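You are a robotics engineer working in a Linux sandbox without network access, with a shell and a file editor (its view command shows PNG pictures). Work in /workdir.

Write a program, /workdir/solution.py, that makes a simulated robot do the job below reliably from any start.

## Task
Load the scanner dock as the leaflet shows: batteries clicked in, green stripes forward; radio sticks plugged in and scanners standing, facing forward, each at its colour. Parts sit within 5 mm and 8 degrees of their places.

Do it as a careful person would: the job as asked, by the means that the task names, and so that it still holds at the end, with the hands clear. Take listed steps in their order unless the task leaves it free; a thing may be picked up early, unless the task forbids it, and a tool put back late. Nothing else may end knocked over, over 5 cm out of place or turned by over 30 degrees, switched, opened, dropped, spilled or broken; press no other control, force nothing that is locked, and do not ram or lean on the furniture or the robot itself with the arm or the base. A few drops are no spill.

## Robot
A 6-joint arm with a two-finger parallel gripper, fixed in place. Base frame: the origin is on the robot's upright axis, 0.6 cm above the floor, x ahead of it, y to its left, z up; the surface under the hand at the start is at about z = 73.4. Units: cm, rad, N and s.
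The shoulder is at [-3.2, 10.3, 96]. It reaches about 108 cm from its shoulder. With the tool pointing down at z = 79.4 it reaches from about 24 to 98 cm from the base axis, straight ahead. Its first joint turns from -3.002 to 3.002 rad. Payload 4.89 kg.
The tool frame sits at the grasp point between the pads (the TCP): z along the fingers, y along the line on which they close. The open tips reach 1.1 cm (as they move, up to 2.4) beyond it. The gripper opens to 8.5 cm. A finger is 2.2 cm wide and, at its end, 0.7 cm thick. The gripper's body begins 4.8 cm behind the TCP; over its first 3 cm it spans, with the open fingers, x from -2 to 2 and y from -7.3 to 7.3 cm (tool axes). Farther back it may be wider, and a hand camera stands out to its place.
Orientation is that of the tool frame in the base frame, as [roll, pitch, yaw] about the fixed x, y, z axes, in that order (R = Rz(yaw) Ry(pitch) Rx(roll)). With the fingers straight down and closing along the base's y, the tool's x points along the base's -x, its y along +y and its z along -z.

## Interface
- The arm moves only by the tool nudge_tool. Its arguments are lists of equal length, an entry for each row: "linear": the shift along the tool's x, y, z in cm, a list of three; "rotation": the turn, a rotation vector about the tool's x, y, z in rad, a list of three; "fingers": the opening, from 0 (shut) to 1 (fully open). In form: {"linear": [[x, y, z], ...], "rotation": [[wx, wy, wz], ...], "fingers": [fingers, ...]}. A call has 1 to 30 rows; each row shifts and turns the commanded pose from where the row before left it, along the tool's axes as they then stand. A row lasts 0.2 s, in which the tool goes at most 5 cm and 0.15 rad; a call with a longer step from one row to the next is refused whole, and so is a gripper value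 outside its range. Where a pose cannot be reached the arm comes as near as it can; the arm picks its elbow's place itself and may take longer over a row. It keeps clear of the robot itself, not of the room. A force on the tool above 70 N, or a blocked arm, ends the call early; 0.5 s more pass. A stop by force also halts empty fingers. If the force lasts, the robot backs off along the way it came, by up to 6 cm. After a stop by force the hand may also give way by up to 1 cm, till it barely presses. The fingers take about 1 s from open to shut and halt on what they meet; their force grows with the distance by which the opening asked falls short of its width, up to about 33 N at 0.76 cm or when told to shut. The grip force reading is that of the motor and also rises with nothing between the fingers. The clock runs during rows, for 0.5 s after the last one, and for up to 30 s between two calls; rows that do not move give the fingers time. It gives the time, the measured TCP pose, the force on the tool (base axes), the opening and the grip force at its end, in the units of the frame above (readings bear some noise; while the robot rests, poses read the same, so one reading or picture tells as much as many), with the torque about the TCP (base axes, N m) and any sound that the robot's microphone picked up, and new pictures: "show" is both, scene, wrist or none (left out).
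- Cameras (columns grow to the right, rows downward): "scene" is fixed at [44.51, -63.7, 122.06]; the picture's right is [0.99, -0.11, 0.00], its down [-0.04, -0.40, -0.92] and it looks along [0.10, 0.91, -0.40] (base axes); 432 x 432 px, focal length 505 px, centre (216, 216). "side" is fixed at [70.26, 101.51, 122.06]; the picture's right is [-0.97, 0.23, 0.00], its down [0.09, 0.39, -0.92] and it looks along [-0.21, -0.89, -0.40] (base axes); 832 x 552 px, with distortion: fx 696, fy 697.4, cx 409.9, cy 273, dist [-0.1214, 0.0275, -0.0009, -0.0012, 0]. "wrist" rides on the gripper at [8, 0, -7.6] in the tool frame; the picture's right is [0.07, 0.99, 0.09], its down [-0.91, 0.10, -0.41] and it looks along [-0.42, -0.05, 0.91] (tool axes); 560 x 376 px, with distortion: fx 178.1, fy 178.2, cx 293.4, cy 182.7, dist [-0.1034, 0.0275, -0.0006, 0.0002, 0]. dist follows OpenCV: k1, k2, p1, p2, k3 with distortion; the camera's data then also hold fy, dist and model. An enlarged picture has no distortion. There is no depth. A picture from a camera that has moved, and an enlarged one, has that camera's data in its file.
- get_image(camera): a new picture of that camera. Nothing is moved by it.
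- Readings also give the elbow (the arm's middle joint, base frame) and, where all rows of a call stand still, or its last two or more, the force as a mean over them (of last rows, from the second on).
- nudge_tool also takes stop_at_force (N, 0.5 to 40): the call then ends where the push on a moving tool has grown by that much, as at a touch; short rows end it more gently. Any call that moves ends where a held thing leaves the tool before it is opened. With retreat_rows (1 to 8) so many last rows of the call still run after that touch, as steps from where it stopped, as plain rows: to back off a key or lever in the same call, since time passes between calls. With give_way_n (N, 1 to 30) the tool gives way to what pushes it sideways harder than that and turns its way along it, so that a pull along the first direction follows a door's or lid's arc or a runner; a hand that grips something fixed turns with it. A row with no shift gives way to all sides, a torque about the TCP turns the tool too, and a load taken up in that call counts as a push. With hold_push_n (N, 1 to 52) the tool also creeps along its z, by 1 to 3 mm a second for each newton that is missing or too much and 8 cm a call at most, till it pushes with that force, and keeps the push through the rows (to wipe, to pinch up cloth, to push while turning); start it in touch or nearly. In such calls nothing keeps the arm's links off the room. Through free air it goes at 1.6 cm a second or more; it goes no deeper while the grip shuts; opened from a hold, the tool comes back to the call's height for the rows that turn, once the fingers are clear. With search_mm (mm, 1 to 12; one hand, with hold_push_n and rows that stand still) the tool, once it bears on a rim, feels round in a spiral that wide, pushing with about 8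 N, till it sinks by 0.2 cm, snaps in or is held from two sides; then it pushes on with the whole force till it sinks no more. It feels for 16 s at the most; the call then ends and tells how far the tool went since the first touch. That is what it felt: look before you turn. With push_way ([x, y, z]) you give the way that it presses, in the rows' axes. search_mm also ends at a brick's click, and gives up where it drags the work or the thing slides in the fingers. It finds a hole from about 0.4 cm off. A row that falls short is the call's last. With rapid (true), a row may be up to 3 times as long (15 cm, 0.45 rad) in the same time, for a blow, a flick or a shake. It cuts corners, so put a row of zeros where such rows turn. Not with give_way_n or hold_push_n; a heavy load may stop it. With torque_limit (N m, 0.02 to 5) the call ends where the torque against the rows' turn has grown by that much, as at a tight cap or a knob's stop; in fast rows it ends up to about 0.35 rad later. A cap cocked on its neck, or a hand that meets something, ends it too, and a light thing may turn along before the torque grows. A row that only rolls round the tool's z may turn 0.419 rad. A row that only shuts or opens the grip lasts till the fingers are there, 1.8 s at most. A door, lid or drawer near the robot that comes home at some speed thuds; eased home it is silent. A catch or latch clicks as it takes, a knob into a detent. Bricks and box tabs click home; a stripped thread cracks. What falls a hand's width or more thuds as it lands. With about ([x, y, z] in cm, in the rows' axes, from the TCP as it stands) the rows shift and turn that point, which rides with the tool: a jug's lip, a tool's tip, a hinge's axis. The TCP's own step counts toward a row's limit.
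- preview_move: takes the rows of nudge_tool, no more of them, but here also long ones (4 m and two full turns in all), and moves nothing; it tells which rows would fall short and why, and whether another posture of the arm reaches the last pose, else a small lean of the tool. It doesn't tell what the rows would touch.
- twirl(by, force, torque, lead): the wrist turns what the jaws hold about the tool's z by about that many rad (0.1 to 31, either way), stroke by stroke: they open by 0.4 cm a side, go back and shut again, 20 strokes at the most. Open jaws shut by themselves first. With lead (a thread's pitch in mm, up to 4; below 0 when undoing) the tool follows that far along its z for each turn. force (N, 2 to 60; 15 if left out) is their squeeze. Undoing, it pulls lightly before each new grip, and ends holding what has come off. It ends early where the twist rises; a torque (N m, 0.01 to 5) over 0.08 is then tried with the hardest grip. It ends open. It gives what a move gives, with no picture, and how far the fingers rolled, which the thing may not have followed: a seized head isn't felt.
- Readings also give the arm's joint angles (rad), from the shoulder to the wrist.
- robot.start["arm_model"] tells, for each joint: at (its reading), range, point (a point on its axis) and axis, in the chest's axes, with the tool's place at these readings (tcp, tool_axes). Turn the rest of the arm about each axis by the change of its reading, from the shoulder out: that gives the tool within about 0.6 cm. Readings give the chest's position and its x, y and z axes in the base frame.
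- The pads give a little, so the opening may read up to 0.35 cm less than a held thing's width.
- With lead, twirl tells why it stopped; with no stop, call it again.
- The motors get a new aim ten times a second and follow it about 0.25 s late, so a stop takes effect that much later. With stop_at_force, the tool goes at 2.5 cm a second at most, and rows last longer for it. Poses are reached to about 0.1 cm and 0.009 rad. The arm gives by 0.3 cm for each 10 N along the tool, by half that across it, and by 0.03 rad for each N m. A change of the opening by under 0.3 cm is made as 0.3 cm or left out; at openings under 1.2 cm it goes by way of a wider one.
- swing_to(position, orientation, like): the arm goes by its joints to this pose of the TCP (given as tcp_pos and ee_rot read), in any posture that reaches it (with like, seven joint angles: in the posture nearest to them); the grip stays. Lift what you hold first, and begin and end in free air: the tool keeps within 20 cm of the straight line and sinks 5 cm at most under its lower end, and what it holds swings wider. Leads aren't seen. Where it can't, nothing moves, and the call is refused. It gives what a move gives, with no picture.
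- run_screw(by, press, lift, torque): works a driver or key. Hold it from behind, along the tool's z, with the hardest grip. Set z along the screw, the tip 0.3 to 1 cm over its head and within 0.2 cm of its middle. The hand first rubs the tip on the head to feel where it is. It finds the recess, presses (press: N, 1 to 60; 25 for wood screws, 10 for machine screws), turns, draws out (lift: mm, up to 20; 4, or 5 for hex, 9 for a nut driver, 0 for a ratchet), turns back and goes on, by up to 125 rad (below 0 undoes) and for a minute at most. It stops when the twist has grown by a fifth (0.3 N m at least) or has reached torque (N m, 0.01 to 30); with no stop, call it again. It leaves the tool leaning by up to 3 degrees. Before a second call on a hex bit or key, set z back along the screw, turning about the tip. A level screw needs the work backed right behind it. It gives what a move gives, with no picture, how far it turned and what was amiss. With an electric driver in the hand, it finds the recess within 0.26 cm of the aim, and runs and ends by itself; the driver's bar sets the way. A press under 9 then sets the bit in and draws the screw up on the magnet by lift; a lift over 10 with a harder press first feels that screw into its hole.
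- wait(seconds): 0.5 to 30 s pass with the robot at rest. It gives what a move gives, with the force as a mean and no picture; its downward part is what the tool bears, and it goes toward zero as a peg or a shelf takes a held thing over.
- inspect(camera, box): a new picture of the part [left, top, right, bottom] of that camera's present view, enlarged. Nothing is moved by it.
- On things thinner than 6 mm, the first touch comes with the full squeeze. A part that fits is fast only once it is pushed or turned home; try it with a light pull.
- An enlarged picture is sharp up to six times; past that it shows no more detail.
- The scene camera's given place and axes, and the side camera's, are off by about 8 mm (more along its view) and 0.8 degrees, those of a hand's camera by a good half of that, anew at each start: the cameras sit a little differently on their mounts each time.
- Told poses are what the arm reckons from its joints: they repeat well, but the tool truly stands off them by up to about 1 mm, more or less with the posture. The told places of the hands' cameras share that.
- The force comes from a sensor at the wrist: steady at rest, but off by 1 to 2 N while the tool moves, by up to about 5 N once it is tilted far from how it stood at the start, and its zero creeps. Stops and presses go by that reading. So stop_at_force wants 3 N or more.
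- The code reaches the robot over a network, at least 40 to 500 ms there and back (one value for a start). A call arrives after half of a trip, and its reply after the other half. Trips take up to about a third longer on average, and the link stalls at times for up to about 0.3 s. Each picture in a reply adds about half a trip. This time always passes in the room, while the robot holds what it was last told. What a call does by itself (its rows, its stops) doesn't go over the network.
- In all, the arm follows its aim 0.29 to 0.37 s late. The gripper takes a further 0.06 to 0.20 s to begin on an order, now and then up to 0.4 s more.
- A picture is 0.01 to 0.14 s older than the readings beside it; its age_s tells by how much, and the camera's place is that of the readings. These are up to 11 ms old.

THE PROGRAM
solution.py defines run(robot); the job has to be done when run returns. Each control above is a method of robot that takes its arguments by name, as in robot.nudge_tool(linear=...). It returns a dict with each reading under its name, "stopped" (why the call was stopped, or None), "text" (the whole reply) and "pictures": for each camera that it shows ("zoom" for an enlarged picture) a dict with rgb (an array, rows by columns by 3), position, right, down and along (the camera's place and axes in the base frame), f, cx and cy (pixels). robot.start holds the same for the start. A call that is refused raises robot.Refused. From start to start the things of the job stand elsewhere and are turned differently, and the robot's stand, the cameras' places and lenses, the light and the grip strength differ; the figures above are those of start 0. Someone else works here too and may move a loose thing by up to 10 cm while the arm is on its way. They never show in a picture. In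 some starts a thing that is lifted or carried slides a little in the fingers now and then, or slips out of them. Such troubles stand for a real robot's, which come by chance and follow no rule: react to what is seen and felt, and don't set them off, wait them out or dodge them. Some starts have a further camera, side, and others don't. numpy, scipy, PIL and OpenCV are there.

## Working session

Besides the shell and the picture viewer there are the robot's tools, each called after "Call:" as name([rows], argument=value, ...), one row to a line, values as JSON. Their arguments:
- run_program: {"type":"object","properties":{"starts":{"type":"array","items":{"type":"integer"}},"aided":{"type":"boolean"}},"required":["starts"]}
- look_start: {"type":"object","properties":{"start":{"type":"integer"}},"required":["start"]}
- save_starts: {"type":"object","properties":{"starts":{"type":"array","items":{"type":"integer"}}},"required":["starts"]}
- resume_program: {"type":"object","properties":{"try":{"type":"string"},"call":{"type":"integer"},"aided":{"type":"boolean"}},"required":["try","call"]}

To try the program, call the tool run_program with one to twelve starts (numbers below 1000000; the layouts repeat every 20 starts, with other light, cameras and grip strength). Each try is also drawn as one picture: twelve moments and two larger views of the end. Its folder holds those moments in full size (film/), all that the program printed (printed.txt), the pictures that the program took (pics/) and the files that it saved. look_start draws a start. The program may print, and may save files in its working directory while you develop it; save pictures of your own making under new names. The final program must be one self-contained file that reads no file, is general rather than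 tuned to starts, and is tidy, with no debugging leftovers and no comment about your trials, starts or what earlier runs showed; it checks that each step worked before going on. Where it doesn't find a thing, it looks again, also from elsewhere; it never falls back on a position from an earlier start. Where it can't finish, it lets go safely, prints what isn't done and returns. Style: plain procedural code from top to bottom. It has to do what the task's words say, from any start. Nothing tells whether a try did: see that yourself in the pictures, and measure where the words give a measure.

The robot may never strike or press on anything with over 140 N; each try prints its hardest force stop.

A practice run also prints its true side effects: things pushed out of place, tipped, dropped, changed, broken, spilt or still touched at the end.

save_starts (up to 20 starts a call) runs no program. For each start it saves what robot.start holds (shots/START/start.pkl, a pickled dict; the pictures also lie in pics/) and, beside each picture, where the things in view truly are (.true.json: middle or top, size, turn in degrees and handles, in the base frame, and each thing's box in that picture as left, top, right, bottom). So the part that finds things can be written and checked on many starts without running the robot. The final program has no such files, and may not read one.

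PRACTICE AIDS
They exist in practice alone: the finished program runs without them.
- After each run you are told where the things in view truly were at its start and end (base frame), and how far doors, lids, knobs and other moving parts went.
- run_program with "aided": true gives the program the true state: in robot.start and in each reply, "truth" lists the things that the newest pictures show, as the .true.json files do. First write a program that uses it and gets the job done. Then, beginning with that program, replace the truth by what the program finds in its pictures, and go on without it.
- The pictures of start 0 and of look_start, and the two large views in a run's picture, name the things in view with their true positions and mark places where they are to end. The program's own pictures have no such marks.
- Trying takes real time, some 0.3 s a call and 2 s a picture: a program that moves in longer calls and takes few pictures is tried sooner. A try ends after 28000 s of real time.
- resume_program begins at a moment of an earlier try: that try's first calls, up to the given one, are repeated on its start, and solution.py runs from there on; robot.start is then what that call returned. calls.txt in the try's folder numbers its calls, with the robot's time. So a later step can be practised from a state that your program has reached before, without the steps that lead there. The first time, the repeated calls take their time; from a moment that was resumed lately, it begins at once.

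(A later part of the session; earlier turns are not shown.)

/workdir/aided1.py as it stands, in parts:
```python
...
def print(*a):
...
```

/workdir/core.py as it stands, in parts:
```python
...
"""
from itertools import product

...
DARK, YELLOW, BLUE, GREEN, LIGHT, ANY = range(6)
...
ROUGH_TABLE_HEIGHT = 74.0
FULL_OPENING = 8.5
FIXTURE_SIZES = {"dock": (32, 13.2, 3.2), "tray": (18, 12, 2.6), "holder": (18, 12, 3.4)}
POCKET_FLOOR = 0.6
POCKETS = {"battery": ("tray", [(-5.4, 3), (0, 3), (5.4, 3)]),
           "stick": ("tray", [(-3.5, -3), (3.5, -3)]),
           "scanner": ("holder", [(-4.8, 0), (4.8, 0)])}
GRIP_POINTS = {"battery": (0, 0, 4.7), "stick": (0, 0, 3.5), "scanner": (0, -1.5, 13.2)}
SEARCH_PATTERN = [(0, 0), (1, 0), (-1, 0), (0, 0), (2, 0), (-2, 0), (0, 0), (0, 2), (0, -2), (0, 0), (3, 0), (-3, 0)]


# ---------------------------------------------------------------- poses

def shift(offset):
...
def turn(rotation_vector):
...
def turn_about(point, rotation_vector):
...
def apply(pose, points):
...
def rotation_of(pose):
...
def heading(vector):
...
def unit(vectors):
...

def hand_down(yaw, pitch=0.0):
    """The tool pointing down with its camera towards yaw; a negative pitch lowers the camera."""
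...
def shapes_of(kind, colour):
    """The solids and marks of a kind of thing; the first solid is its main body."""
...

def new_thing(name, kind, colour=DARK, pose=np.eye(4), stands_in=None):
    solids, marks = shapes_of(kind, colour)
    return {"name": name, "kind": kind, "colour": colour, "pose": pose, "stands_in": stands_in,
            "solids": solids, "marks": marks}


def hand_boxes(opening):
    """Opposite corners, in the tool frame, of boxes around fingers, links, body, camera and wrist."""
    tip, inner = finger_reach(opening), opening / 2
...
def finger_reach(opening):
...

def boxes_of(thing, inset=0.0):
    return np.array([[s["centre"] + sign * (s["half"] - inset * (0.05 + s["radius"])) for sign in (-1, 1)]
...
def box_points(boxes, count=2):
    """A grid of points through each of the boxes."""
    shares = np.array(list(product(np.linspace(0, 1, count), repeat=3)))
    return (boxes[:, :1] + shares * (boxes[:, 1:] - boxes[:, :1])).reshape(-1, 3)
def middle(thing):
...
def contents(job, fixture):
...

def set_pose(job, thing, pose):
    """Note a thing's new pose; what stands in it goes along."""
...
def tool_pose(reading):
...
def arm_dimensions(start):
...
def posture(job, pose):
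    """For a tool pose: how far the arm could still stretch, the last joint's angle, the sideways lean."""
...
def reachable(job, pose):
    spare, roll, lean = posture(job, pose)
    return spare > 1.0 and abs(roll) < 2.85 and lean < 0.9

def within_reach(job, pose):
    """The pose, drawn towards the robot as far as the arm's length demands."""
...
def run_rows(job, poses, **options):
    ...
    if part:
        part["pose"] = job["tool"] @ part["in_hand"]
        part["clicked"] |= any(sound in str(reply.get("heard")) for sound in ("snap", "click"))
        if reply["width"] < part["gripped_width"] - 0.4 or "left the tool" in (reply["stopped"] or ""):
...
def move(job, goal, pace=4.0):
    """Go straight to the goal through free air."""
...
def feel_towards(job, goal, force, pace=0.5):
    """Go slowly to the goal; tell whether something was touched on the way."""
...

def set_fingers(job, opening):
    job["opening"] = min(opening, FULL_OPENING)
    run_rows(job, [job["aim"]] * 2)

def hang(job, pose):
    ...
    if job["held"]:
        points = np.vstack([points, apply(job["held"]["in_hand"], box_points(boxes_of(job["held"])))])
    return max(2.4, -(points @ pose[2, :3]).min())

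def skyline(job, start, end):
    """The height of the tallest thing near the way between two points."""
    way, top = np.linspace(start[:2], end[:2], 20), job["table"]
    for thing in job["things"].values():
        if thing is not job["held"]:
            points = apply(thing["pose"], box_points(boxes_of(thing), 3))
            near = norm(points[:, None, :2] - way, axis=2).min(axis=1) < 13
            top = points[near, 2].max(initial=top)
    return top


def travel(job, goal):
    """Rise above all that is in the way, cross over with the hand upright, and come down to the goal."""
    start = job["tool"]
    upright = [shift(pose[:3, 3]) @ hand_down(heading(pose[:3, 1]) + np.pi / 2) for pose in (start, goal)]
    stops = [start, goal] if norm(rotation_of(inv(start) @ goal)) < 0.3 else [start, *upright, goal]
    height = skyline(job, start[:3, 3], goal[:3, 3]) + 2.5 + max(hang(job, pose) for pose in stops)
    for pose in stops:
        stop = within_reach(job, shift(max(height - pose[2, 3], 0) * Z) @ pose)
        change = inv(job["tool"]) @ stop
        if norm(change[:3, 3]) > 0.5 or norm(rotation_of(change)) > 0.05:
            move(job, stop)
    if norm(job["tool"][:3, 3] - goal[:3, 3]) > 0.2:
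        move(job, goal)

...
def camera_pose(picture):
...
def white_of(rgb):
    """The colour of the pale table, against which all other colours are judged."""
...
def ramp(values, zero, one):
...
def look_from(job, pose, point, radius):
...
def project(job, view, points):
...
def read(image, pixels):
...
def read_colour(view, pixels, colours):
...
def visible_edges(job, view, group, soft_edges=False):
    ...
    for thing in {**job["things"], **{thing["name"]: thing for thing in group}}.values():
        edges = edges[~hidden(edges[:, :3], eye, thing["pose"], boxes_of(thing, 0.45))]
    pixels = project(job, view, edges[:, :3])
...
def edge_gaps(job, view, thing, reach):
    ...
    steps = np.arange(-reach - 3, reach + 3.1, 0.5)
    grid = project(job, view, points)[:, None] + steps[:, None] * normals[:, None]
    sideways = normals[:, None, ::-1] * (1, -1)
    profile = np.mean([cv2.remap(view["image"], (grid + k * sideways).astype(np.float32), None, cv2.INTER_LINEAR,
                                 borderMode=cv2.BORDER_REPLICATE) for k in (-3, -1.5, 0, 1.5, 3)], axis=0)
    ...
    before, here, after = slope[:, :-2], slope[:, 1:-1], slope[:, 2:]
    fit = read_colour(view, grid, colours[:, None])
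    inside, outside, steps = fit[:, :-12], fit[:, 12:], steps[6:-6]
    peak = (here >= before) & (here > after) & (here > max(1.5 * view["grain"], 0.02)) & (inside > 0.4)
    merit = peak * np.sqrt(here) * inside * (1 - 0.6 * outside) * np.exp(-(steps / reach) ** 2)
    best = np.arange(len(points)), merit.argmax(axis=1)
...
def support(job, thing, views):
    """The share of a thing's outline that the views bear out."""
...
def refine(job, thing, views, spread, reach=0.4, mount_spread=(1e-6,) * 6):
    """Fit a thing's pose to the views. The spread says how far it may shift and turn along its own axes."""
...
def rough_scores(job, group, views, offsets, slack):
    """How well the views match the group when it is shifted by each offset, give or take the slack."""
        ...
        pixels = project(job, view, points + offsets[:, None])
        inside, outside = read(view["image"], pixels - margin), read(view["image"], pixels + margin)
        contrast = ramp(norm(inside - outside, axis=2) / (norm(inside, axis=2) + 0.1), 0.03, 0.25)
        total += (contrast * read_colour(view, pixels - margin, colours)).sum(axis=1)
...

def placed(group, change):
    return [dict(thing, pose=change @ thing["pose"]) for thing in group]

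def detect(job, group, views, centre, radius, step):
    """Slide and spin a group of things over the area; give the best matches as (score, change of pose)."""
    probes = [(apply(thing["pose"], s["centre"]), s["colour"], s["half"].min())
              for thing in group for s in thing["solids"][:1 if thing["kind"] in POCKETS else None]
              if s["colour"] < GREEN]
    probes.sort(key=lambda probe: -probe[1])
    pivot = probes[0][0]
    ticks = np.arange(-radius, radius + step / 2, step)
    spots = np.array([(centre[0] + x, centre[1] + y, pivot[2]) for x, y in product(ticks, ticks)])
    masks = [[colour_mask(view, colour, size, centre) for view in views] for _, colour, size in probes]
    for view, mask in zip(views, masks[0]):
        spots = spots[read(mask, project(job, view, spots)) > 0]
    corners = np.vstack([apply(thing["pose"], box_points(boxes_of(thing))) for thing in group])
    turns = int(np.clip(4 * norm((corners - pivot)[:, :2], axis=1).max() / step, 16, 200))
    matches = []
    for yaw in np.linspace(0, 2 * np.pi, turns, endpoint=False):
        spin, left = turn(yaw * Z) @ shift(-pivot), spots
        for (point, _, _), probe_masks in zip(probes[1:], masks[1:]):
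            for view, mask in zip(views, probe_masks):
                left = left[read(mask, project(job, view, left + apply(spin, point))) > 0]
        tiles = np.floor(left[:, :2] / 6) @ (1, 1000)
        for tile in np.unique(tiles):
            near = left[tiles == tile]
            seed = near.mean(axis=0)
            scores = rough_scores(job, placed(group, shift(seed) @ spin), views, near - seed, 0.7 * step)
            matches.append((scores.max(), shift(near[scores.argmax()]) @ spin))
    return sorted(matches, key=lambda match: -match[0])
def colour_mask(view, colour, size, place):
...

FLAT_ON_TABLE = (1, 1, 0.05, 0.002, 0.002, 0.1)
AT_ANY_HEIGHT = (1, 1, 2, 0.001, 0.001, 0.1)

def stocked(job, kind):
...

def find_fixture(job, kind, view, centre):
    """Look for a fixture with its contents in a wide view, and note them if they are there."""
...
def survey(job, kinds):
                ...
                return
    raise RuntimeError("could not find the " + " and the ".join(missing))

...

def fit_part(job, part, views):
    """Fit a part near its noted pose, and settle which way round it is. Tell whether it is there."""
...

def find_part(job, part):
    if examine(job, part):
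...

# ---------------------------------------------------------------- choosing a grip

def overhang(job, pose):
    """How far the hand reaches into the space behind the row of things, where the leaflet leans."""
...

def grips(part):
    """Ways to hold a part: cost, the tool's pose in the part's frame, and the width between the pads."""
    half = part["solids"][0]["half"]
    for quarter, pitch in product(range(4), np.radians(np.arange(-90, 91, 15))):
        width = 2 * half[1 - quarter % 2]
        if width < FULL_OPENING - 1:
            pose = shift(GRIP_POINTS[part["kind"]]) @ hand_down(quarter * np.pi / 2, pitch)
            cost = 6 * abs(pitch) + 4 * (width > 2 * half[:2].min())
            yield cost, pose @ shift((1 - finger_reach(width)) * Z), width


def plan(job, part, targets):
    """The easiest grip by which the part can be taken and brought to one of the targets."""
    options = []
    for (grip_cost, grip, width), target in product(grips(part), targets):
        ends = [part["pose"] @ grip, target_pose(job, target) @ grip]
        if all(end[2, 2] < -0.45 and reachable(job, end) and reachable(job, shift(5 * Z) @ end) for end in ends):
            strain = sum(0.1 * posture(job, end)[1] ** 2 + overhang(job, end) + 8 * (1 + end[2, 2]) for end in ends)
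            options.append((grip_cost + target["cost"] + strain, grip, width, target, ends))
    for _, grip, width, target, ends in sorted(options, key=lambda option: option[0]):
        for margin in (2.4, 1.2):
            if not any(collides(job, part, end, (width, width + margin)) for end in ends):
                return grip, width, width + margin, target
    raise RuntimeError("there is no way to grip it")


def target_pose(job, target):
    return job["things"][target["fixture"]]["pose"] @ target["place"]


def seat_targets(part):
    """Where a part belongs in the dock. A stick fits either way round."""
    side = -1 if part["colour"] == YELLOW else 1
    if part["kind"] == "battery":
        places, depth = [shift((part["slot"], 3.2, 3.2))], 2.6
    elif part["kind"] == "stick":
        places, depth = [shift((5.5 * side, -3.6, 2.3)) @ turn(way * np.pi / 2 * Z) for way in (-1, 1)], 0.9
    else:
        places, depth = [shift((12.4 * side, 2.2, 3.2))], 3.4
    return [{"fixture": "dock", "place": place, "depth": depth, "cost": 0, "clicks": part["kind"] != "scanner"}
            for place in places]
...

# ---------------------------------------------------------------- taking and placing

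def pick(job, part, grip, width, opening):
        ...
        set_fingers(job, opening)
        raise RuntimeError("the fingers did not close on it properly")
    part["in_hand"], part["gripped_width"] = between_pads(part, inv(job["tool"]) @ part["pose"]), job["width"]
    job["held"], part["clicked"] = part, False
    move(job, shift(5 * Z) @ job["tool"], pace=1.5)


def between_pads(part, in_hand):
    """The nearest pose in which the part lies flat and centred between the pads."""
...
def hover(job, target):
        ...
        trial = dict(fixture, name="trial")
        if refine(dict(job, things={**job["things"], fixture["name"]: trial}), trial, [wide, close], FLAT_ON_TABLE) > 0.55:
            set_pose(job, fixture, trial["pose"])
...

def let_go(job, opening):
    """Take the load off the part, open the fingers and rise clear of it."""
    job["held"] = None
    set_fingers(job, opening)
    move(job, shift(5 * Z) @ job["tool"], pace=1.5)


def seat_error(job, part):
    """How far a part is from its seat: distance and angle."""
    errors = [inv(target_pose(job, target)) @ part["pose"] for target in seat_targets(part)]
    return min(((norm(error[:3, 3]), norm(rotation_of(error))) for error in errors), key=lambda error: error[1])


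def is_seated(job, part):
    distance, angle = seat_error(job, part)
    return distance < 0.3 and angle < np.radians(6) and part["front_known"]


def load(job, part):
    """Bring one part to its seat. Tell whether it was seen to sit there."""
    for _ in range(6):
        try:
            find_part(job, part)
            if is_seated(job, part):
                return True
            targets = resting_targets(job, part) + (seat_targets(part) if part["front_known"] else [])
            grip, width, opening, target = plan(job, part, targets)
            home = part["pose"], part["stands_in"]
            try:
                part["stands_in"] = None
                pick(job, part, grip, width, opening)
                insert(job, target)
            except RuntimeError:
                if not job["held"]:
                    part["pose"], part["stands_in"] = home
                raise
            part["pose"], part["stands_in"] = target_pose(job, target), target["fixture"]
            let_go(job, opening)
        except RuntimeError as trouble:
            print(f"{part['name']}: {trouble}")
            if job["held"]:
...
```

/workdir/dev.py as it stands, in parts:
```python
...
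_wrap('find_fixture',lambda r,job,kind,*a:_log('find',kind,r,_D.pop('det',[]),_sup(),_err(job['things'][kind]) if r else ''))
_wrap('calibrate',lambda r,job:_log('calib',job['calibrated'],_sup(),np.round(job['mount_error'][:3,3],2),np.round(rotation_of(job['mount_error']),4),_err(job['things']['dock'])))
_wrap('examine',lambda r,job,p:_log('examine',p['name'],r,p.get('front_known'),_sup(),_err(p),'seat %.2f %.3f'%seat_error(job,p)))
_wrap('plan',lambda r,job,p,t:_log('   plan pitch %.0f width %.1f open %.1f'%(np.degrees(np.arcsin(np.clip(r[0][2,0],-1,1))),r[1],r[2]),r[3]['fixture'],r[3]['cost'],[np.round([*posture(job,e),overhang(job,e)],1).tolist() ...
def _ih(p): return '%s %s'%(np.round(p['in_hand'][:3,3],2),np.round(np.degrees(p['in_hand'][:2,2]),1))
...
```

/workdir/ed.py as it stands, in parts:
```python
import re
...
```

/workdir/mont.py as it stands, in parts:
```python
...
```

```bash
cd /workdir && cp core.py core_v1.py && python - <<'EOF'
import ed
from ed import rep,func,save
func('new_thing','''
def new_thing(name, kind, colour=DARK, pose=np.eye(4), stands_in=None):
    solids, marks = shapes_of(kind, colour)
    boxes = np.array([[s["centre"] - s["half"], s["centre"] + s["half"]] for s in solids])
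    insets = np.array([[[inset], [-inset]] for inset in (0.02 + 0.45 * s["radius"] for s in solids)])
    return {"name": name, "kind": kind, "colour": colour, "pose": pose, "stands_in": stands_in,
            "solids": solids, "marks": marks, "boxes": boxes, "opaque": boxes + insets}
''')
func('boxes_of','')
rep('boxes_of(job["held"])','job["held"]["boxes"]')
rep('box_points(boxes_of(thing), 3)','box_points(thing["boxes"], 3)')
rep('boxes_of(thing, 0.45)','thing["opaque"]')
rep('''def set_pose(job''','''def others(job, part):
    return [thing for thing in job["things"].values() if not part or thing["name"] != part["name"]]


def inside(things, points, margin):
    """Which of the points lie within the margin of one of the things."""
    found = np.zeros(len(points), bool)
    for thing in things:
        local, (low, high) = apply(inv(thing["pose"]), points)[:, None], thing["boxes"].swapaxes(0, 1)
        found |= ((local > low - margin) & (local < high + margin)).all(axis=2).any(axis=1)
    return found


def set_pose(job''')
rep('''    inside, outside, steps = fit[:, :-12], fit[:, 12:], steps[6:-6]
    peak = (here >= before) & (here > after) & (here > max(1.5 * view["grain"], 0.02)) & (inside > 0.4)
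    merit = peak * np.sqrt(here) * inside * (1 - 0.6 * outside)''','''    inner, outer, steps = fit[:, :-12], fit[:, 12:], steps[6:-6]
    peak = (here >= before) & (here > after) & (here > max(1.5 * view["grain"], 0.02)) & (inner > 0.4)
    merit = peak * np.sqrt(here) * inner * (1 - 0.6 * outer)''')
rep('''        inside, outside = read(view["image"], pixels - margin), read(view["image"], pixels + margin)
        contrast = ramp(norm(inside - outside, axis=2) / (norm(inside, axis=2) + 0.1), 0.03, 0.25)''','''        inner, outer = read(view["image"], pixels - margin), read(view["image"], pixels + margin)
        contrast = ramp(norm(inner - outer, axis=2) / (norm(inner, axis=2) + 0.1), 0.03, 0.25)''')
rep('abs(roll) < 2.85','abs(roll) < 2.88')
func('skyline','''
def skyline(job, start, end):
    """The height of the tallest thing near the way between two points."""
    way, top = np.linspace(start[:2], end[:2], 20), job["table"]
    for thing in others(job, job["held"]):
        points = apply(thing["pose"], box_points(thing["boxes"], 3))
        near = norm(points[:, None, :2] - way, axis=2).min(axis=1) < 13
        top = points[near, 2].max(initial=top)
    return top


def overhang(job, pose):
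    """How far the hand reaches into the space behind the row of things, where the leaflet leans."""
    if not job["leaflet"]:
        return 0.0
    foot, normal = job["leaflet"]
    return max(0.0, ((apply(pose, box_points(hand_boxes(4.0)[4:])) - foot) @ normal).max())


def collides(job, pose, openings, margin, part=None):
    """Whether the hand at this pose would come within the margin of the table or of any thing but the part."""
    points = apply(pose, np.vstack([box_points(hand_boxes(opening), 5) for opening in openings]))
    return points[:, 2].min() < job["table"] + margin or inside(others(job, part), points, margin).any()
''')
a=ed.s.index('def overhang',ed.s.index('choosing a grip')); b=ed.s.index('def grips')
ed.s=ed.s[:a]+ed.s[b:]
func('vantage','''
def vantage(job, point, yaws, height, pitches=(0, -0.3, -0.6)):
    """A free tool pose at least that far above the point, from which the camera sees it past the fingers."""
    yaws = [*yaws, heading(job["arm"]["base"] - point)]
    for rise, pitch, yaw in product((height, height + 6, max(height, 24)), pitches, yaws):
        pose = shift(point) @ hand_down(yaw, pitch) @ shift((0.25 * rise - 6, 0, -rise))
        if reachable(job, pose) and overhang(job, pose) < 2 and not collides(job, pose, [job["opening"]], 2):
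            break
    return within_reach(job, pose)
''')
func('detect','''
def detect(job, group, views, centre, radius, step):
    """Slide and spin a group of things over the area; give the best matches as (score, change of pose)."""
    probes = [(apply(thing["pose"], s["centre"]), s["colour"], s["half"].min())
              for thing in group for s in thing["solids"][:1 if thing["kind"] in POCKETS else None]
              if s["colour"] < GREEN]
    probes.sort(key=lambda probe: -probe[1])
    masks = [(point, view, colour_mask(view, colour, size, centre)) for point, colour, size in probes for view in views]
    pivot = probes[0][0]
    ticks = np.arange(-radius, radius + step / 2, step)
    spots = np.array([(centre[0] + x, centre[1] + y, pivot[2]) for x, y in product(ticks, ticks)])
    corners = np.vstack([apply(thing["pose"], box_points(thing["boxes"])) for thing in group])
    turns = int(np.clip(4 * norm((corners - pivot)[:, :2], axis=1).max() / step, 16, 200))
    matches = []
    for yaw in np.linspace(0, 2 * np.pi, turns, endpoint=False):
        spin, left = turn(yaw * Z) @ shift(-pivot), spots
        for point, view, mask in masks:
            left = left[read(mask, project(job, view, left + apply(spin, point))) > 0]
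        tiles = np.round((left - centre)[:, :2] / 8) @ (1, 1000)
        for tile in np.unique(tiles):
            near = left[tiles == tile]
            seed = near.mean(axis=0)
            scores = rough_scores(job, placed(group, shift(seed) @ spin), views, near - seed, 0.7 * step)
            matches.append((scores.max(), shift(near[scores.argmax()]) @ spin))
    return sorted(matches, key=lambda match: -match[0])
''')
rep('''def placed(group''','''def unmarked(thing):
    """The thing without the marks whose side is not known beforehand."""
    return dict(thing, marks=[]) if thing["kind"] == "battery" else dict(thing)


def placed(group''')
rep('FLAT_ON_TABLE = (1, 1, 0.05, 0.002, 0.002, 0.1)','FLAT_ON_TABLE = (1, 1, 0.002, 0.0002, 0.0002, 0.1)\nNEAR_THE_TABLE = (1, 1, 0.05, 0.0002, 0.0002, 0.1)')
rep('AT_ANY_HEIGHT = (1, 1, 2, 0.001, 0.001, 0.1)','AT_ANY_HEIGHT = (1, 1, 2, 0.0002, 0.0002, 0.1)')
rep('[wide, close], FLAT_ON_TABLE)','[wide, close], NEAR_THE_TABLE)')
func('find_fixture','''
def match_fixture(job, kind, view, centre, radius):
    """The fixture and its contents as they stand in the view, or None."""
    matches = [(score, placed(group, change)) for group in stocked(job, kind)
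               for score, change in detect(job, list(map(unmarked, group)), [view], centre, radius, 0.5)[:1]]
    score, group = max(matches, key=lambda match: match[0], default=(0, None))
    if score < 0.35:
        return None
    trial_job = dict(job, things={**job["things"], **{thing["name"]: thing for thing in group}})
    share = refine(trial_job, group[0], [view], FLAT_ON_TABLE if job["calibrated"] else AT_ANY_HEIGHT, 1.0)
    return group if share > 0.5 else None


def find_fixture(job, kind, view, centre):
    """If a fixture shows in a wide view, make sure of it from above, and note it with its contents."""
    group = match_fixture(job, kind, view, centre, 40)
    if group:
        centre = np.mean([middle(thing) for thing in group], axis=0)
        view = look_from(job, vantage(job, centre, [], 26, pitches=(-0.3, -0.6)), centre, 13)
        group = match_fixture(job, kind, view, centre, 20)
    for thing in group or []:
        job["things"].setdefault(thing["name"], thing)["pose"] = thing["pose"]
    return bool(group)
''')
func('upright','')
func('fit_part','''
def nearby_matches(job, part, views, pivot, rotations, offsets, slack):
    """For each rotation about the pivot, the part at the offset that matches the views best; best first."""
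    matches = []
    for rotation in rotations:
        swing = turn_about(apply(part["pose"], pivot), rotation)
        scores = rough_scores(job, placed([part], swing), views, offsets, slack)
        scores -= 0.02 * norm(offsets, axis=1) + 0.2 * norm(rotation)
        matches.append((scores.max(), *placed([part], shift(offsets[scores.argmax()]) @ swing)))
    return [thing for _, thing in sorted(matches, key=lambda match: -match[0])]


def best_fit(job, trials, views, spread, reach):
    """Refine each trial pose of a part; give the best one's support and that trial."""
    fits = [(refine(job, trial, views, spread, reach), trial) for trial in trials]
    return max(fits, key=lambda fit: fit[0], default=(0, None))


def fit_part(job, part, views):
    """Fit a part near its noted pose, or leaning there, and settle which way round it is."""
    ticks, leans = np.linspace(-0.8, 0.8, 9), np.linspace(-0.36, 0.36, 7)
    trials = nearby_matches(job, unmarked(part), views, 0 * Z, [0 * Z], grid(ticks, ticks, [0]), 0.15)
    spread = (0.3, 0.3, 0.2, 0.02, 0.02, 0.1) if part["pose"][2, 2] > 0.999 else FREE
    share, trial = best_fit(job, trials, views, spread, 0.4)
    if share < 0.7:
        offsets = grid(1.5 * ticks, 1.5 * ticks, np.arange(-0.6, 2.8, 0.3))
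        trials = nearby_matches(job, unmarked(part), views, 0 * Z, grid(leans, leans, [0]), offsets, 0.25)
        leaning_share, leaning = best_fit(job, trials[:6], views, FREE, 0.6)
        if leaning_share > share + 0.1:
            trial, spread = leaning, FREE
    flips = {"battery": (0 * Z, Z, X, Y), "stick": (0 * Z, X), "scanner": (0 * Z,)}[part["kind"]]
    turned = [dict(part, pose=trial["pose"] @ turn_about(part["solids"][0]["centre"], np.pi * axis)) for axis in flips]
    evidence = stripe_share if part["kind"] == "battery" else support
    trial = max(turned, key=lambda thing: evidence(job, thing, views) + 0.1 * (thing is turned[0]))
    if refine(job, trial, views, spread, 0.15) < 0.5:
        return False
    part["pose"] = trial["pose"]
    part["front_known"] = part["kind"] != "battery" or stripe_share(job, part, views) > 0.4
    return True
''')
rep('AT_ANY_HEIGHT = (1, 1, 2, 0.0002, 0.0002, 0.1)','AT_ANY_HEIGHT = (1, 1, 2, 0.0002, 0.0002, 0.1)\nFREE = (0.3, 0.3, 0.3, 0.1, 0.1, 0.1)')
rep('''def hand_down''','''def grid(xs, ys, zs):
    return np.stack(np.meshgrid(xs, ys, zs), axis=-1).reshape(-1, 3)


def hand_down''')
rep('''    grid = project(job, view, points)[:, None] + steps''','''    comb = project(job, view, points)[:, None] + steps''')
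rep('(grid + k * sideways)','(comb + k * sideways)')
rep('read_colour(view, grid, colours','read_colour(view, comb, colours')
rep('np.array([(centre[0] + x, centre[1] + y, pivot[2]) for x, y in product(ticks, ticks)])','grid(centre[0] + ticks, centre[1] + ticks, [pivot[2]])')
rep('np.array(list(product(np.linspace(0, 1, count), repeat=3)))','grid(*[np.linspace(0, 1, count)] * 3)')
func('examine','''
def look_from_two_sides(job, point, aside, height, radius):
    inward = heading(job["arm"]["base"] - point)
    yaws = sorted(heading(aside) + np.array([-np.pi, np.pi]) / 2, key=lambda yaw: -np.cos(yaw - inward))
    return [look_from(job, vantage(job, point + way * aside, yaws, height), point, radius) for way in (-1, 1)]


def crosswise(job, point):
    """The level direction across the line from the robot to the point."""
    return unit(np.cross(Z, point - job["arm"]["base"]))


def examine(job, part):
    """View a part closely from two sides and measure its pose. Tell whether it is there."""
    pose = part["pose"]
    standing = pose[2, 2] > 0.8
    point = apply(pose, GRIP_POINTS[part["kind"]] if standing else part["boxes"].reshape(-1, 3).mean(axis=0))
    if part["kind"] == "scanner":
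        views = look_from_two_sides(job, point, 5 * crosswise(job, point), *((11, 7) if standing else (16, 10)))
    else:
        faces = pose[:3, 1] if abs(pose[2, 1]) < 0.7 else crosswise(job, point)
        views = look_from_two_sides(job, point, 9 * unit(faces * (1, 1, 0)), 9, 5)
    return fit_part(job, part, views)
''')
func('find_part','''
def match_fallen(job, part, views, centre, slopes):
    """The part as it lies or leans at one of these slopes on the table or on a fixture, or None."""
    step, faces = {"battery": (0.4, 2), "stick": (0.3, 2), "scanner": (0.7, 4)}[part["kind"]]
    matches = []
    for face, slope, floor in product(range(faces), np.radians(slopes), (0, 2.6, 3.3)):
        pose = turn((np.pi / 2 - slope) * X) @ turn(face * np.pi / 2 * Z)
        lowest = apply(pose, box_points(part["boxes"]))[:, 2].min()
        group = [dict(unmarked(part), pose=shift((job["table"] + floor - lowest) * Z) @ pose)]
        matches += [(score, *placed(group, change)) for score, change in detect(job, group, views, centre, 12, step)]
    trials = (trial for _, trial in sorted(matches, key=lambda match: -match[0]) if vacant(job, part, trial["pose"]))
    share, trial = best_fit(job, islice(trials, 25), views, FREE, 1.5 * step)
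    return trial if share > 0.5 and vacant(job, part, trial["pose"]) else None


def vacant(job, part, pose):
    """Whether no other part is where this part would be at that pose."""
    parts = [thing for thing in others(job, part) if thing["kind"] in POCKETS]
    return not inside(parts, apply(pose, box_points(part["opaque"], 5)), -0.3).any()


def find_part(job, part):
    """Measure a part where it was left; else find its fixture anew; else search round where it was last held."""
    if examine(job, part):
        return
    if part["stands_in"]:
        survey(job, [part["stands_in"]])
        if examine(job, part):
            return
    last = np.append(part.get("last_held", middle(part))[:2], job["table"] + 2)
    ring = [last + apply(turn(bearing * Z), 18 * X) for bearing in np.radians(range(0, 360, 60))]
    for centre in [last, *ring]:
        views = look_from_two_sides(job, centre, 8 * crosswise(job, centre), 24, 15)
        for slopes in [(0, 90), (20, 40, 60, -20, -40, -60, -90)][:2 if centre is last else 1]:
            trial = match_fallen(job, part, views, centre, slopes)
            if trial:
                part["pose"], part["stands_in"] = trial["pose"], None
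                if examine(job, part):
                    return
    raise LookupError("could not find the " + part["name"])
''')
rep('from itertools import product','from itertools import islice, product')
a=ed.s.index('def grips'); b=ed.s.index('# ---------------------------------------------------------------- taking')
ed.s=ed.s[:a]+'''def grips(part):
    """Ways to hold a part: cost, the tool's pose in the part's frame, and the width between the pads."""
    for cost, point, axis, width in HOLDS[part["kind"]]:
        frame = turn(np.pi / 2 * np.cross(Y, axis))
        for yaw, pitch, depth in product((0, np.pi), np.radians(range(-180, 180, 15)), (1.0, 0.5, 0.0, -0.4)):
            pose = shift(point) @ frame @ hand_down(yaw, pitch) @ shift((depth - finger_reach(width)) * Z)
            yield cost + 6 * (1 - depth), pose, width


def strain(job, pose):
    """How awkward it is to take or leave a part with the tool at this pose; infinite where it cannot be done."""
    if pose[2, 2] > -0.45 or not (reachable(job, pose) and reachable(job, shift(5 * Z) @ pose)):
        return np.inf
    return 0.1 * posture(job, pose)[1] ** 2 + overhang(job, pose) + 10 * np.arccos(min(-pose[2, 2], 1))


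def easiest_way(job, part, targets):
    """The easiest grip, with its width and opening, that brings the part to one of the targets; or None."""
    options = []
    for grip_cost, grip, width in grips(part):
        taking = grip_cost + strain(job, part["pose"] @ grip)
        for target in targets if taking < np.inf else []:
            end = target_pose(job, target) @ grip
            cost = taking + strain(job, end)
            if cost < np.inf and (end[2, 2] < -0.95 or not target["clicks"]):
                options.append((cost, grip, width, target, end))
    for _, grip, width, target, end in sorted(options, key=lambda option: option[0]):
        for opening in (min(width + 2.4, FULL_OPENING), width + 1.2):
            if not any(collides(job, pose, (width, opening), 0.1, part) for pose in (part["pose"] @ grip, end)):
                return grip, width, opening, target
    return None


def target_pose(job, target):
    return job["things"][target["fixture"]]["pose"] @ target["place"]


def vacant_targets(job, part, fixture, places, depth, clicks=False):
    targets = [{"fixture": fixture, "place": place, "depth": depth, "clicks": clicks} for place in places]
    return [target for target in targets if vacant(job, part, target_pose(job, target))]


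def either_way_round(places):
    return [place @ turn(angle * Z) for place in places for angle in (0, np.pi)]


def seats(job, part):
    """Where a part belongs in the dock."""
    side = -1 if part["colour"] == YELLOW else 1
    if part["kind"] == "battery":
        return vacant_targets(job, part, "dock", [shift((x, 3.2, 3.2)) for x in (-5.4, 0, 5.4)], 2.6, clicks=True)
    if part["kind"] == "stick":
        port = shift((5.5 * side, -3.6, 2.3)) @ turn(np.pi / 2 * Z)
        return vacant_targets(job, part, "dock", either_way_round([port]), 0.9, clicks=True)
    return vacant_targets(job, part, "dock", [shift((12.4 * side, 2.2, 3.2))], 3.4)


def standing_places(job, part):
    """Pockets and cups in which a part can stand while the hand takes a new grip."""
    home, pockets = POCKETS[part["kind"]]
    places = either_way_round([shift((*pocket, POCKET_FLOOR)) for pocket in pockets])
    targets = vacant_targets(job, part, home, places, FIXTURE_SIZES[home][2] - POCKET_FLOOR)
    if part["kind"] == "scanner":
        cups = either_way_round([shift((x, 2.2, 3.2)) for x in (-12.4, 12.4)])
        targets += vacant_targets(job, part, "dock", cups, 3.4)
    return targets


def leading_to(job, part, targets, next_targets):
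    return [target for target in targets if easiest_way(job, dict(part, pose=target_pose(job, target)), next_targets)]


def plan(job, part):
    """The next move for a part: to its seat if that can be done in one grip, else to a place on the way."""
    way = easiest_way(job, part, seats(job, part)) if part["front_known"] else None
    if not way:
        stands = leading_to(job, part, standing_places(job, part), seats(job, part))
        way = easiest_way(job, part, stands)
    if not way:
        raise LookupError("found no way to grip the " + part["name"])
    return way


'''+ed.s[b:]
rep('GRIP_POINTS = {"battery": (0, 0, 4.7), "stick": (0, 0, 3.5), "scanner": (0, -1.5, 13.2)}','''GRIP_POINTS = {"battery": (0, 0, 4.7), "stick": (0, 0, 3.5), "scanner": (0, -1.5, 13.2)}
# For each way to hold a part: its cost, the point between the pads, the axis on which they close, the width.
HOLDS = {"battery": [(0, (0, 0, 4.7), Y, 2.0), (4, (0, 0, 4.7), X, 3.6), (8, (0, 0, 3.3), Z, 6.6)],
         "stick": [(0, (0, 0, 3.5), Y, 1.1), (4, (0, 0, 3.5), X, 2.0), (8, (0, 0, 2.45), Z, 4.9)],
         "scanner": [(0, (0, -1.5, 13.2), X, 5.4), (8, (0, -1.5, 13.5), Z, 4.6)][:1]}''')
rep('''    job["opening"] = min(opening, FULL_OPENING)
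    travel(job, shift(4.5 * Z) @ part["pose"] @ grip)''','''    job["opening"] = opening
    travel(job, part["pose"] @ grip @ shift(-4.5 * Z))''')
rep('''        set_fingers(job, opening)
        raise RuntimeError("the fingers did not close''','''        raise RuntimeError("the fingers did not close''')
rep('''    move(job, shift(5 * Z) @ job["tool"], pace=1.5)


def between''','''    move(job, shift(5 * Z) @ job["tool"], pace=1.0)


def between''')
rep('''        part["pose"] = job["tool"] @ part["in_hand"]
''','''        part["pose"], part["last_held"] = job["tool"] @ part["in_hand"], job["tool"][:3, 3]
''')
a=ed.s.index('def let_go')
ed.s=ed.s[:a]+'''def let_go(job, opening):
    """Open the fingers and draw them back."""
    job["held"] = None
    set_fingers(job, opening)
    move(job, within_reach(job, job["tool"] @ shift(-5 * Z)), pace=1.5)


def put_back(job, pose):
    """Lower the held part to the pose that it was taken from, until it bears on something."""
    goal = pose @ inv(job["held"]["in_hand"])
    travel(job, shift(5 * Z) @ goal)
    feel_towards(job, shift(-0.5 * Z) @ goal, 5)


def transfer(job, part, grip, width, opening, target):
    """Carry the part to the target. Whatever happens, the hand ends empty."""
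    place = part["pose"], part["stands_in"]
    part["stands_in"] = None
    try:
        pick(job, part, grip, width, opening)
        insert(job, target)
        place = target_pose(job, target), target["fixture"]
    except (RuntimeError, LookupError, job["robot"].Refused):
        if job["held"]:
            put_back(job, place[0])
        raise
    finally:
        part["pose"], part["stands_in"] = place
        let_go(job, opening)


def seat_error(job, part):
    """How far a part is from its seat: the distance of its foot or its middle, and the angle."""
    points = np.array([0 * Z, part["boxes"][:, 1, 2].max() / 2 * Z])
    errors = [inv(target_pose(job, target)) @ part["pose"] for target in seats(job, part)]
    errors = [(norm(apply(error, points) - points, axis=1).max(), norm(rotation_of(error))) for error in errors]
    return min(errors, key=sum, default=(np.inf, np.inf))


def is_seated(job, part):
    distance, angle = seat_error(job, part)
    return distance < 0.35 and angle < np.radians(6) and part["front_known"]


def load(job, part):
    """Bring one part to its seat. Tell whether it was seen to sit there."""
    for attempts_left in reversed(range(8)):
        try:
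            find_part(job, part)
            if is_seated(job, part):
                return True
            if attempts_left:
                transfer(job, part, *plan(job, part))
        except (RuntimeError, job["robot"].Refused) as trouble:
            print(f"{part['name']}: {trouble}")
        except LookupError as trouble:
            print(trouble)
            break
    return False


def run(robot):
    start = robot.start
    lens, tool = start["pictures"]["wrist"], tool_pose(start)
    job = {"robot": robot, "arm": arm_dimensions(start), "tool": tool, "aim": tool, "width": start["width"],
           "opening": FULL_OPENING, "held": None, "lens": lens, "white": white_of(lens["rgb"]),
           "mount": inv(tool) @ camera_pose(lens), "mount_error": np.eye(4), "calibrated": False,
           "table": ROUGH_TABLE_HEIGHT, "things": {}, "leaflet": None}
    find_everything(job)
    for kind in POCKETS:
        parts = [thing for thing in job["things"].values() if thing["kind"] == kind]
        parts.sort(key=lambda part: norm(middle(part) - job["arm"]["base"]))
        for part in parts:
            if not load(job, part):
                print(part["name"], "NOT DONE")
'''
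rep('''raise RuntimeError("could not find the " + " and''','''raise LookupError("could not find the " + " and''')
rep('''    job["opening"] = min(opening, FULL_OPENING)
''','''    job["opening"] = opening
''')
save()
d=open('dev.py').read()
d=d.replace("r[3]['cost']","np.round(r[3]['place'][:3,3],1)")
d=d.replace("_wrap('calibrate'","_wrap('match_fallen',lambda r,job,p,v,c,sl:_log('fallen',len(sl),max(filter(None,_D.pop('det',[])),default=0),_sup(),_err(r) if r else None,'cpu %.0f'%_time.process_time()))\n_wrap('calibrate'")
open('dev.py','w').write(d)
EOF
cat core.py dev.py > solution.py; python -c "import solution"; python -m pyflakes core.py 2>&1 | head; cat > chk.py <<'EOF'
# offline: redo fit_part on stored views
from vw import *
import time
P=load('012_start4'); job=mkjob(P[50][1]); part=job['things']['blue scanner']
t=time.time(); print(C.fit_part(job,part,[mkview(P,49),mkview(P,50)]),time.time()-t,C.support(job,part,[mkview(P,49),mkview(P,50)]))
print(C.apply(part['pose'],(0,-2.08,7.95)),np.degrees(np.arccos(part['pose'][2,2])))
t=time.time(); w=C.plan(job,part); print(np.round(w[0],2),w[1:3],time.time()-t)
P=load('012_start15'); job=mkjob(P[71][1]); part=job['things']['blue scanner']
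t=time.time(); w=C.plan(job,part); print(np.round(w[0],2),w[1:],time.time()-t)
EOF
python chk.py
```

```text
python3.13: No module named pyflakes
True 3.0201871395111084 0.6973180076628352
[88.94893013 -1.25862034 83.66695459] 7.583081653374552
[[ 0.  -1.  -0.   0. ]
 [-1.  -0.  -0.  -1.5]
 [ 0.   0.  -1.  14.2]
 [ 0.   0.   0.   1. ]] (5.4, 7.800000000000001) 0.021477460861206055
[[-0.    1.    0.   -0.  ]
 [ 0.97  0.    0.26 -1.76]
 [ 0.26  0.   -0.97 14.17]
 [ 0.    0.    0.    1.  ]] (5.4, 7.800000000000001, {'fixture': 'dock', 'place': array([[ 1. ,  0. ,  0. , 12.4],
       [ 0. ,  1. ,  0. ,  2.2],
       [ 0. ,  0. ,  1. ,  3.2],
       [ 0. ,  0. ,  0. ,  1. ]]), 'depth': 3.4, 'clicks': False}) 0.021471261978149414
```

Call:
run_program(starts=[26,35,20,21,34,39], aided=true)

```text
start 26: the program ran to its end; ended at 65 s after 40 calls; force stops 0; side effects: none; picture: runs/014_start26/film.png
truly, at the start (base frame, cm): scanner dock middle [65.0, -35.5, 76.5], turned 34.0 degrees; yellow stocktake scanner middle [84.2, -21.2, 81.8], turned -114.0 degrees; blue stocktake scanner middle [88.1, -12.4, 81.8], turned -114.0 degrees; scanner battery middle [47.5, -57.8, 77.1], turned 49.0 degrees; scanner battery middle [44.0, -61.8, 77.1], turned -131.0 degrees; scanner battery middle [40.4, -65.9, 77.1], turned 49.0 degrees; yellow radio stick middle [37.2, -60.5, 76.3], turned 49.0 degrees; blue radio stick middle [41.8, -55.2, 76.3], turned 49.0 degrees; duster middle [1.6, -75.8, 75.2], its own corners [[-0.9, -76.4, 73.5], [3.7, -87.5, 73.5], [11.4, -64.3, 73.7], [-10.1, -65.4, 73.7]], 37% lying open; battery holder middle [41.7, -59.9, 74.5], turned -131.0 degrees
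truly, at the end (base frame, cm): scanner dock middle [65.0, -35.5, 76.5], turned 34.0 degrees; yellow stocktake scanner middle [84.2, -21.2, 81.8], turned -114.0 degrees; blue stocktake scanner middle [88.1, -12.4, 81.8], turned -114.0 degrees; scanner battery middle [47.5, -57.8, 77.1], turned 49.0 degrees; scanner battery middle [44.0, -61.8, 77.1], turned -131.0 degrees; scanner battery middle [40.4, -65.9, 77.1], turned 49.0 degrees; yellow radio stick middle [37.2, -60.5, 76.3], turned 49.0 degrees; blue radio stick middle [41.8, -55.2, 76.3], turned 49.0 degrees; battery holder middle [41.7, -59.9, 74.5], turned -131.0 degrees; scanner dock leaflet middle [83.2, -53.9, 86.5], turned -135.0 degrees
CRASH

start 35: the program ran to its end; ended at 89 s after 46 calls; force stops 0; side effects: none; picture: runs/014_start35/film.png
truly, at the start (base frame, cm): scanner dock middle [77.1, -25.7, 78.3], turned 76.0 degrees; yellow stocktake scanner middle [100.6, -1.8, 83.5], turned -118.0 degrees; blue stocktake scanner middle [96.1, -10.3, 83.5], turned -119.0 degrees; scanner battery middle [66.3, -49.2, 78.9], turned 38.0 degrees; scanner battery middle [62.0, -52.5, 78.9], turned -142.0 degrees; scanner battery middle [57.7, -55.8, 78.9], turned -144.0 degrees; yellow radio stick middle [61.1, -45.6, 78.0], turned 38.0 degrees; blue radio stick middle [55.6, -49.9, 78.0], turned 38.0 degrees
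truly, at the end (base frame, cm): scanner dock middle [77.1, -25.7, 78.3], turned 76.0 degrees; yellow stocktake scanner middle [100.6, -1.8, 83.5], turned -118.0 degrees; blue stocktake scanner middle [96.1, -10.3, 83.5], turned -119.0 degrees; scanner battery middle [66.3, -49.2, 78.9], turned 38.0 degrees; scanner battery middle [62.0, -52.5, 78.9], turned -142.0 degrees; scanner battery middle [57.7, -55.8, 78.9], turned -144.0 degrees; yellow radio stick middle [61.1, -45.6, 78.0], turned 38.0 degrees; blue radio stick middle [55.6, -49.9, 78.0], turned 38.0 degrees; battery holder middle [60.2, -50.2, 76.3], turned -142.0 degrees; scanner dock leaflet middle [98.5, -44.8, 88.3], turned -128.0 degrees; duster middle [18.7, -73.9, 77.0], its own corners [[16.3, -74.8, 75.3], [22.1, -85.4, 75.3], [27.4, -61.5, 75.5], [6.1, -64.8, 75.5]], 37% lying open
CRASH

start 20: the program ran to its end; ended at 83 s after 43 calls; force stops 0; side effects: none; picture: runs/014_start20/film.png
truly, at the start (base frame, cm): scanner dock middle [66.6, 19.4, 77.1], turned 99.0 degrees; yellow stocktake scanner middle [63.1, 44.9, 82.4], turned -94.0 degrees; blue stocktake scanner middle [63.9, 54.4, 82.4], turned -94.0 degrees; scanner battery middle [63.5, -6.1, 77.7], turned 94.0 degrees; scanner battery middle [63.9, -11.4, 77.7], turned -86.0 degrees; scanner battery middle [64.3, -16.8, 77.7], turned 94.0 degrees; yellow radio stick middle [58.1, -15.4, 76.9], turned 94.0 degrees; blue radio stick middle [57.6, -8.4, 76.9], turned 94.0 degrees; scanner holder middle [65.5, 49.5, 75.5], turned -94.0 degrees
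truly, at the end (base frame, cm): scanner dock middle [66.6, 19.4, 77.1], turned 99.0 degrees; yellow stocktake scanner middle [63.1, 44.9, 82.4], turned -94.0 degrees; blue stocktake scanner middle [63.9, 54.4, 82.4], turned -94.0 degrees; scanner battery middle [63.5, -6.1, 77.7], turned 94.0 degrees; scanner battery middle [63.9, -11.4, 77.7], turned -86.0 degrees; scanner battery middle [64.3, -16.8, 77.7], turned 94.0 degrees; yellow radio stick middle [58.1, -15.4, 76.9], turned 94.0 degrees; blue radio stick middle [57.6, -8.4, 76.9], turned 94.0 degrees; battery holder middle [60.9, -11.7, 75.1], turned -86.0 degrees; scanner dock leaflet middle [88.3, 26.4, 87.1], turned -85.0 degrees
CRASH

start 21: the program ran to its end; ended at 71 s after 36 calls; force stops 0; side effects: none; picture: runs/014_start21/film.png
truly, at the start (base frame, cm): scanner dock middle [59.8, -32.7, 77.2], turned 143.0 degrees; yellow stocktake scanner middle [85.7, -13.1, 82.5], turned -126.0 degrees; blue stocktake scanner middle [80.0, -20.8, 82.5], turned -126.0 degrees; scanner battery middle [46.3, -54.8, 77.8], turned 20.0 degrees; scanner battery middle [41.2, -56.7, 77.8], turned -160.0 degrees; scanner battery middle [36.1, -58.5, 77.8], turned 20.0 degrees; yellow radio stick middle [35.8, -52.2, 77.0], turned 22.0 degrees; blue radio stick middle [42.4, -49.8, 77.0], turned 20.0 degrees
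truly, at the end (base frame, cm): scanner dock middle [59.8, -32.7, 77.2], turned 143.0 degrees; yellow stocktake scanner middle [85.7, -13.1, 82.5], turned -126.0 degrees; blue stocktake scanner middle [80.0, -20.8, 82.5], turned -126.0 degrees; scanner battery middle [46.3, -54.8, 77.8], turned 20.0 degrees; scanner battery middle [41.2, -56.7, 77.8], turned -160.0 degrees; scanner battery middle [36.1, -58.5, 77.8], turned 20.0 degrees; yellow radio stick middle [35.8, -52.2, 77.0], turned 22.0 degrees; blue radio stick middle [42.4, -49.8, 77.0], turned 20.0 degrees; battery holder middle [40.2, -53.9, 75.2], turned -160.0 degrees; duster middle [-5.1, -70.6, 75.9], its own corners [[-7.6, -71.1, 74.2], [-3.8, -82.5, 74.2], [5.6, -60.0, 74.4], [-15.9, -59.4, 74.4]], 37% lying open
CRASH

start 34: the program ran to its end; ended at 60 s after 38 calls; force stops 0; side effects: none; picture: runs/014_start34/film.png
truly, at the start (base frame, cm): scanner dock middle [78.1, -26.8, 77.4], turned -122.0 degrees; yellow stocktake scanner middle [94.9, -10.4, 82.7], turned -124.0 degrees; blue stocktake scanner middle [100.3, -2.4, 82.7], turned -125.0 degrees; scanner battery middle [62.9, -51.1, 78.0], turned 43.0 degrees; scanner battery middle [58.9, -54.7, 78.0], turned -137.0 degrees; scanner battery middle [55.0, -58.4, 78.0], turned 43.0 degrees; yellow radio stick middle [52.3, -52.7, 77.2], turned 43.0 degrees; blue radio stick middle [57.4, -47.9, 77.2], turned 43.0 degrees
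truly, at the end (base frame, cm): scanner dock middle [78.1, -26.8, 77.4], turned -122.0 degrees; yellow stocktake scanner middle [94.9, -10.4, 82.7], turned -124.0 degrees; blue stocktake scanner middle [100.3, -2.4, 82.7], turned -125.0 degrees; scanner battery middle [62.9, -51.1, 78.0], turned 43.0 degrees; scanner battery middle [58.9, -54.7, 78.0], turned -137.0 degrees; scanner battery middle [55.0, -58.4, 78.0], turned 43.0 degrees; yellow radio stick middle [52.3, -52.7, 77.2], turned 43.0 degrees; blue radio stick middle [57.4, -47.9, 77.2], turned 43.0 degrees; battery holder middle [56.9, -52.5, 75.4], turned -137.0 degrees; scanner dock leaflet middle [90.8, -49.3, 87.4], turned -123.0 degrees
CRASH

start 39: the program ran to its end; ended at 163 s after 81 calls; force stops 0; side effects: none; picture: runs/014_start39/film.png
truly, at the start (base frame, cm): scanner dock middle [69.3, -25.6, 76.5], turned -45.0 degrees; yellow stocktake scanner middle [94.2, -9.2, 81.8], turned -164.0 degrees; blue stocktake scanner middle [85.0, -11.9, 81.8], turned -164.0 degrees; scanner battery middle [51.2, -51.1, 77.1], turned 50.0 degrees; scanner battery middle [47.7, -55.2, 77.1], turned -130.0 degrees; scanner battery middle [44.3, -59.4, 77.1], turned 50.0 degrees; yellow radio stick middle [45.4, -48.7, 76.3], turned -130.0 degrees; blue radio stick middle [40.9, -54.0, 76.3], turned 51.0 degrees; battery holder middle [45.4, -53.3, 74.5], turned -130.0 degrees
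truly, at the end (base frame, cm): scanner dock middle [69.3, -25.6, 76.5], turned -45.0 degrees; yellow stocktake scanner middle [94.2, -9.2, 81.8], turned -164.0 degrees; blue stocktake scanner middle [85.0, -11.9, 81.8], turned -164.0 degrees; scanner battery middle [51.2, -51.1, 77.1], turned 50.0 degrees; scanner battery middle [47.7, -55.2, 77.1], turned -130.0 degrees; scanner battery middle [44.3, -59.4, 77.1], turned 50.0 degrees; yellow radio stick middle [45.4, -48.7, 76.3], turned -130.0 degrees; blue radio stick middle [40.9, -54.0, 76.3], turned 51.0 degrees
CRASH
```

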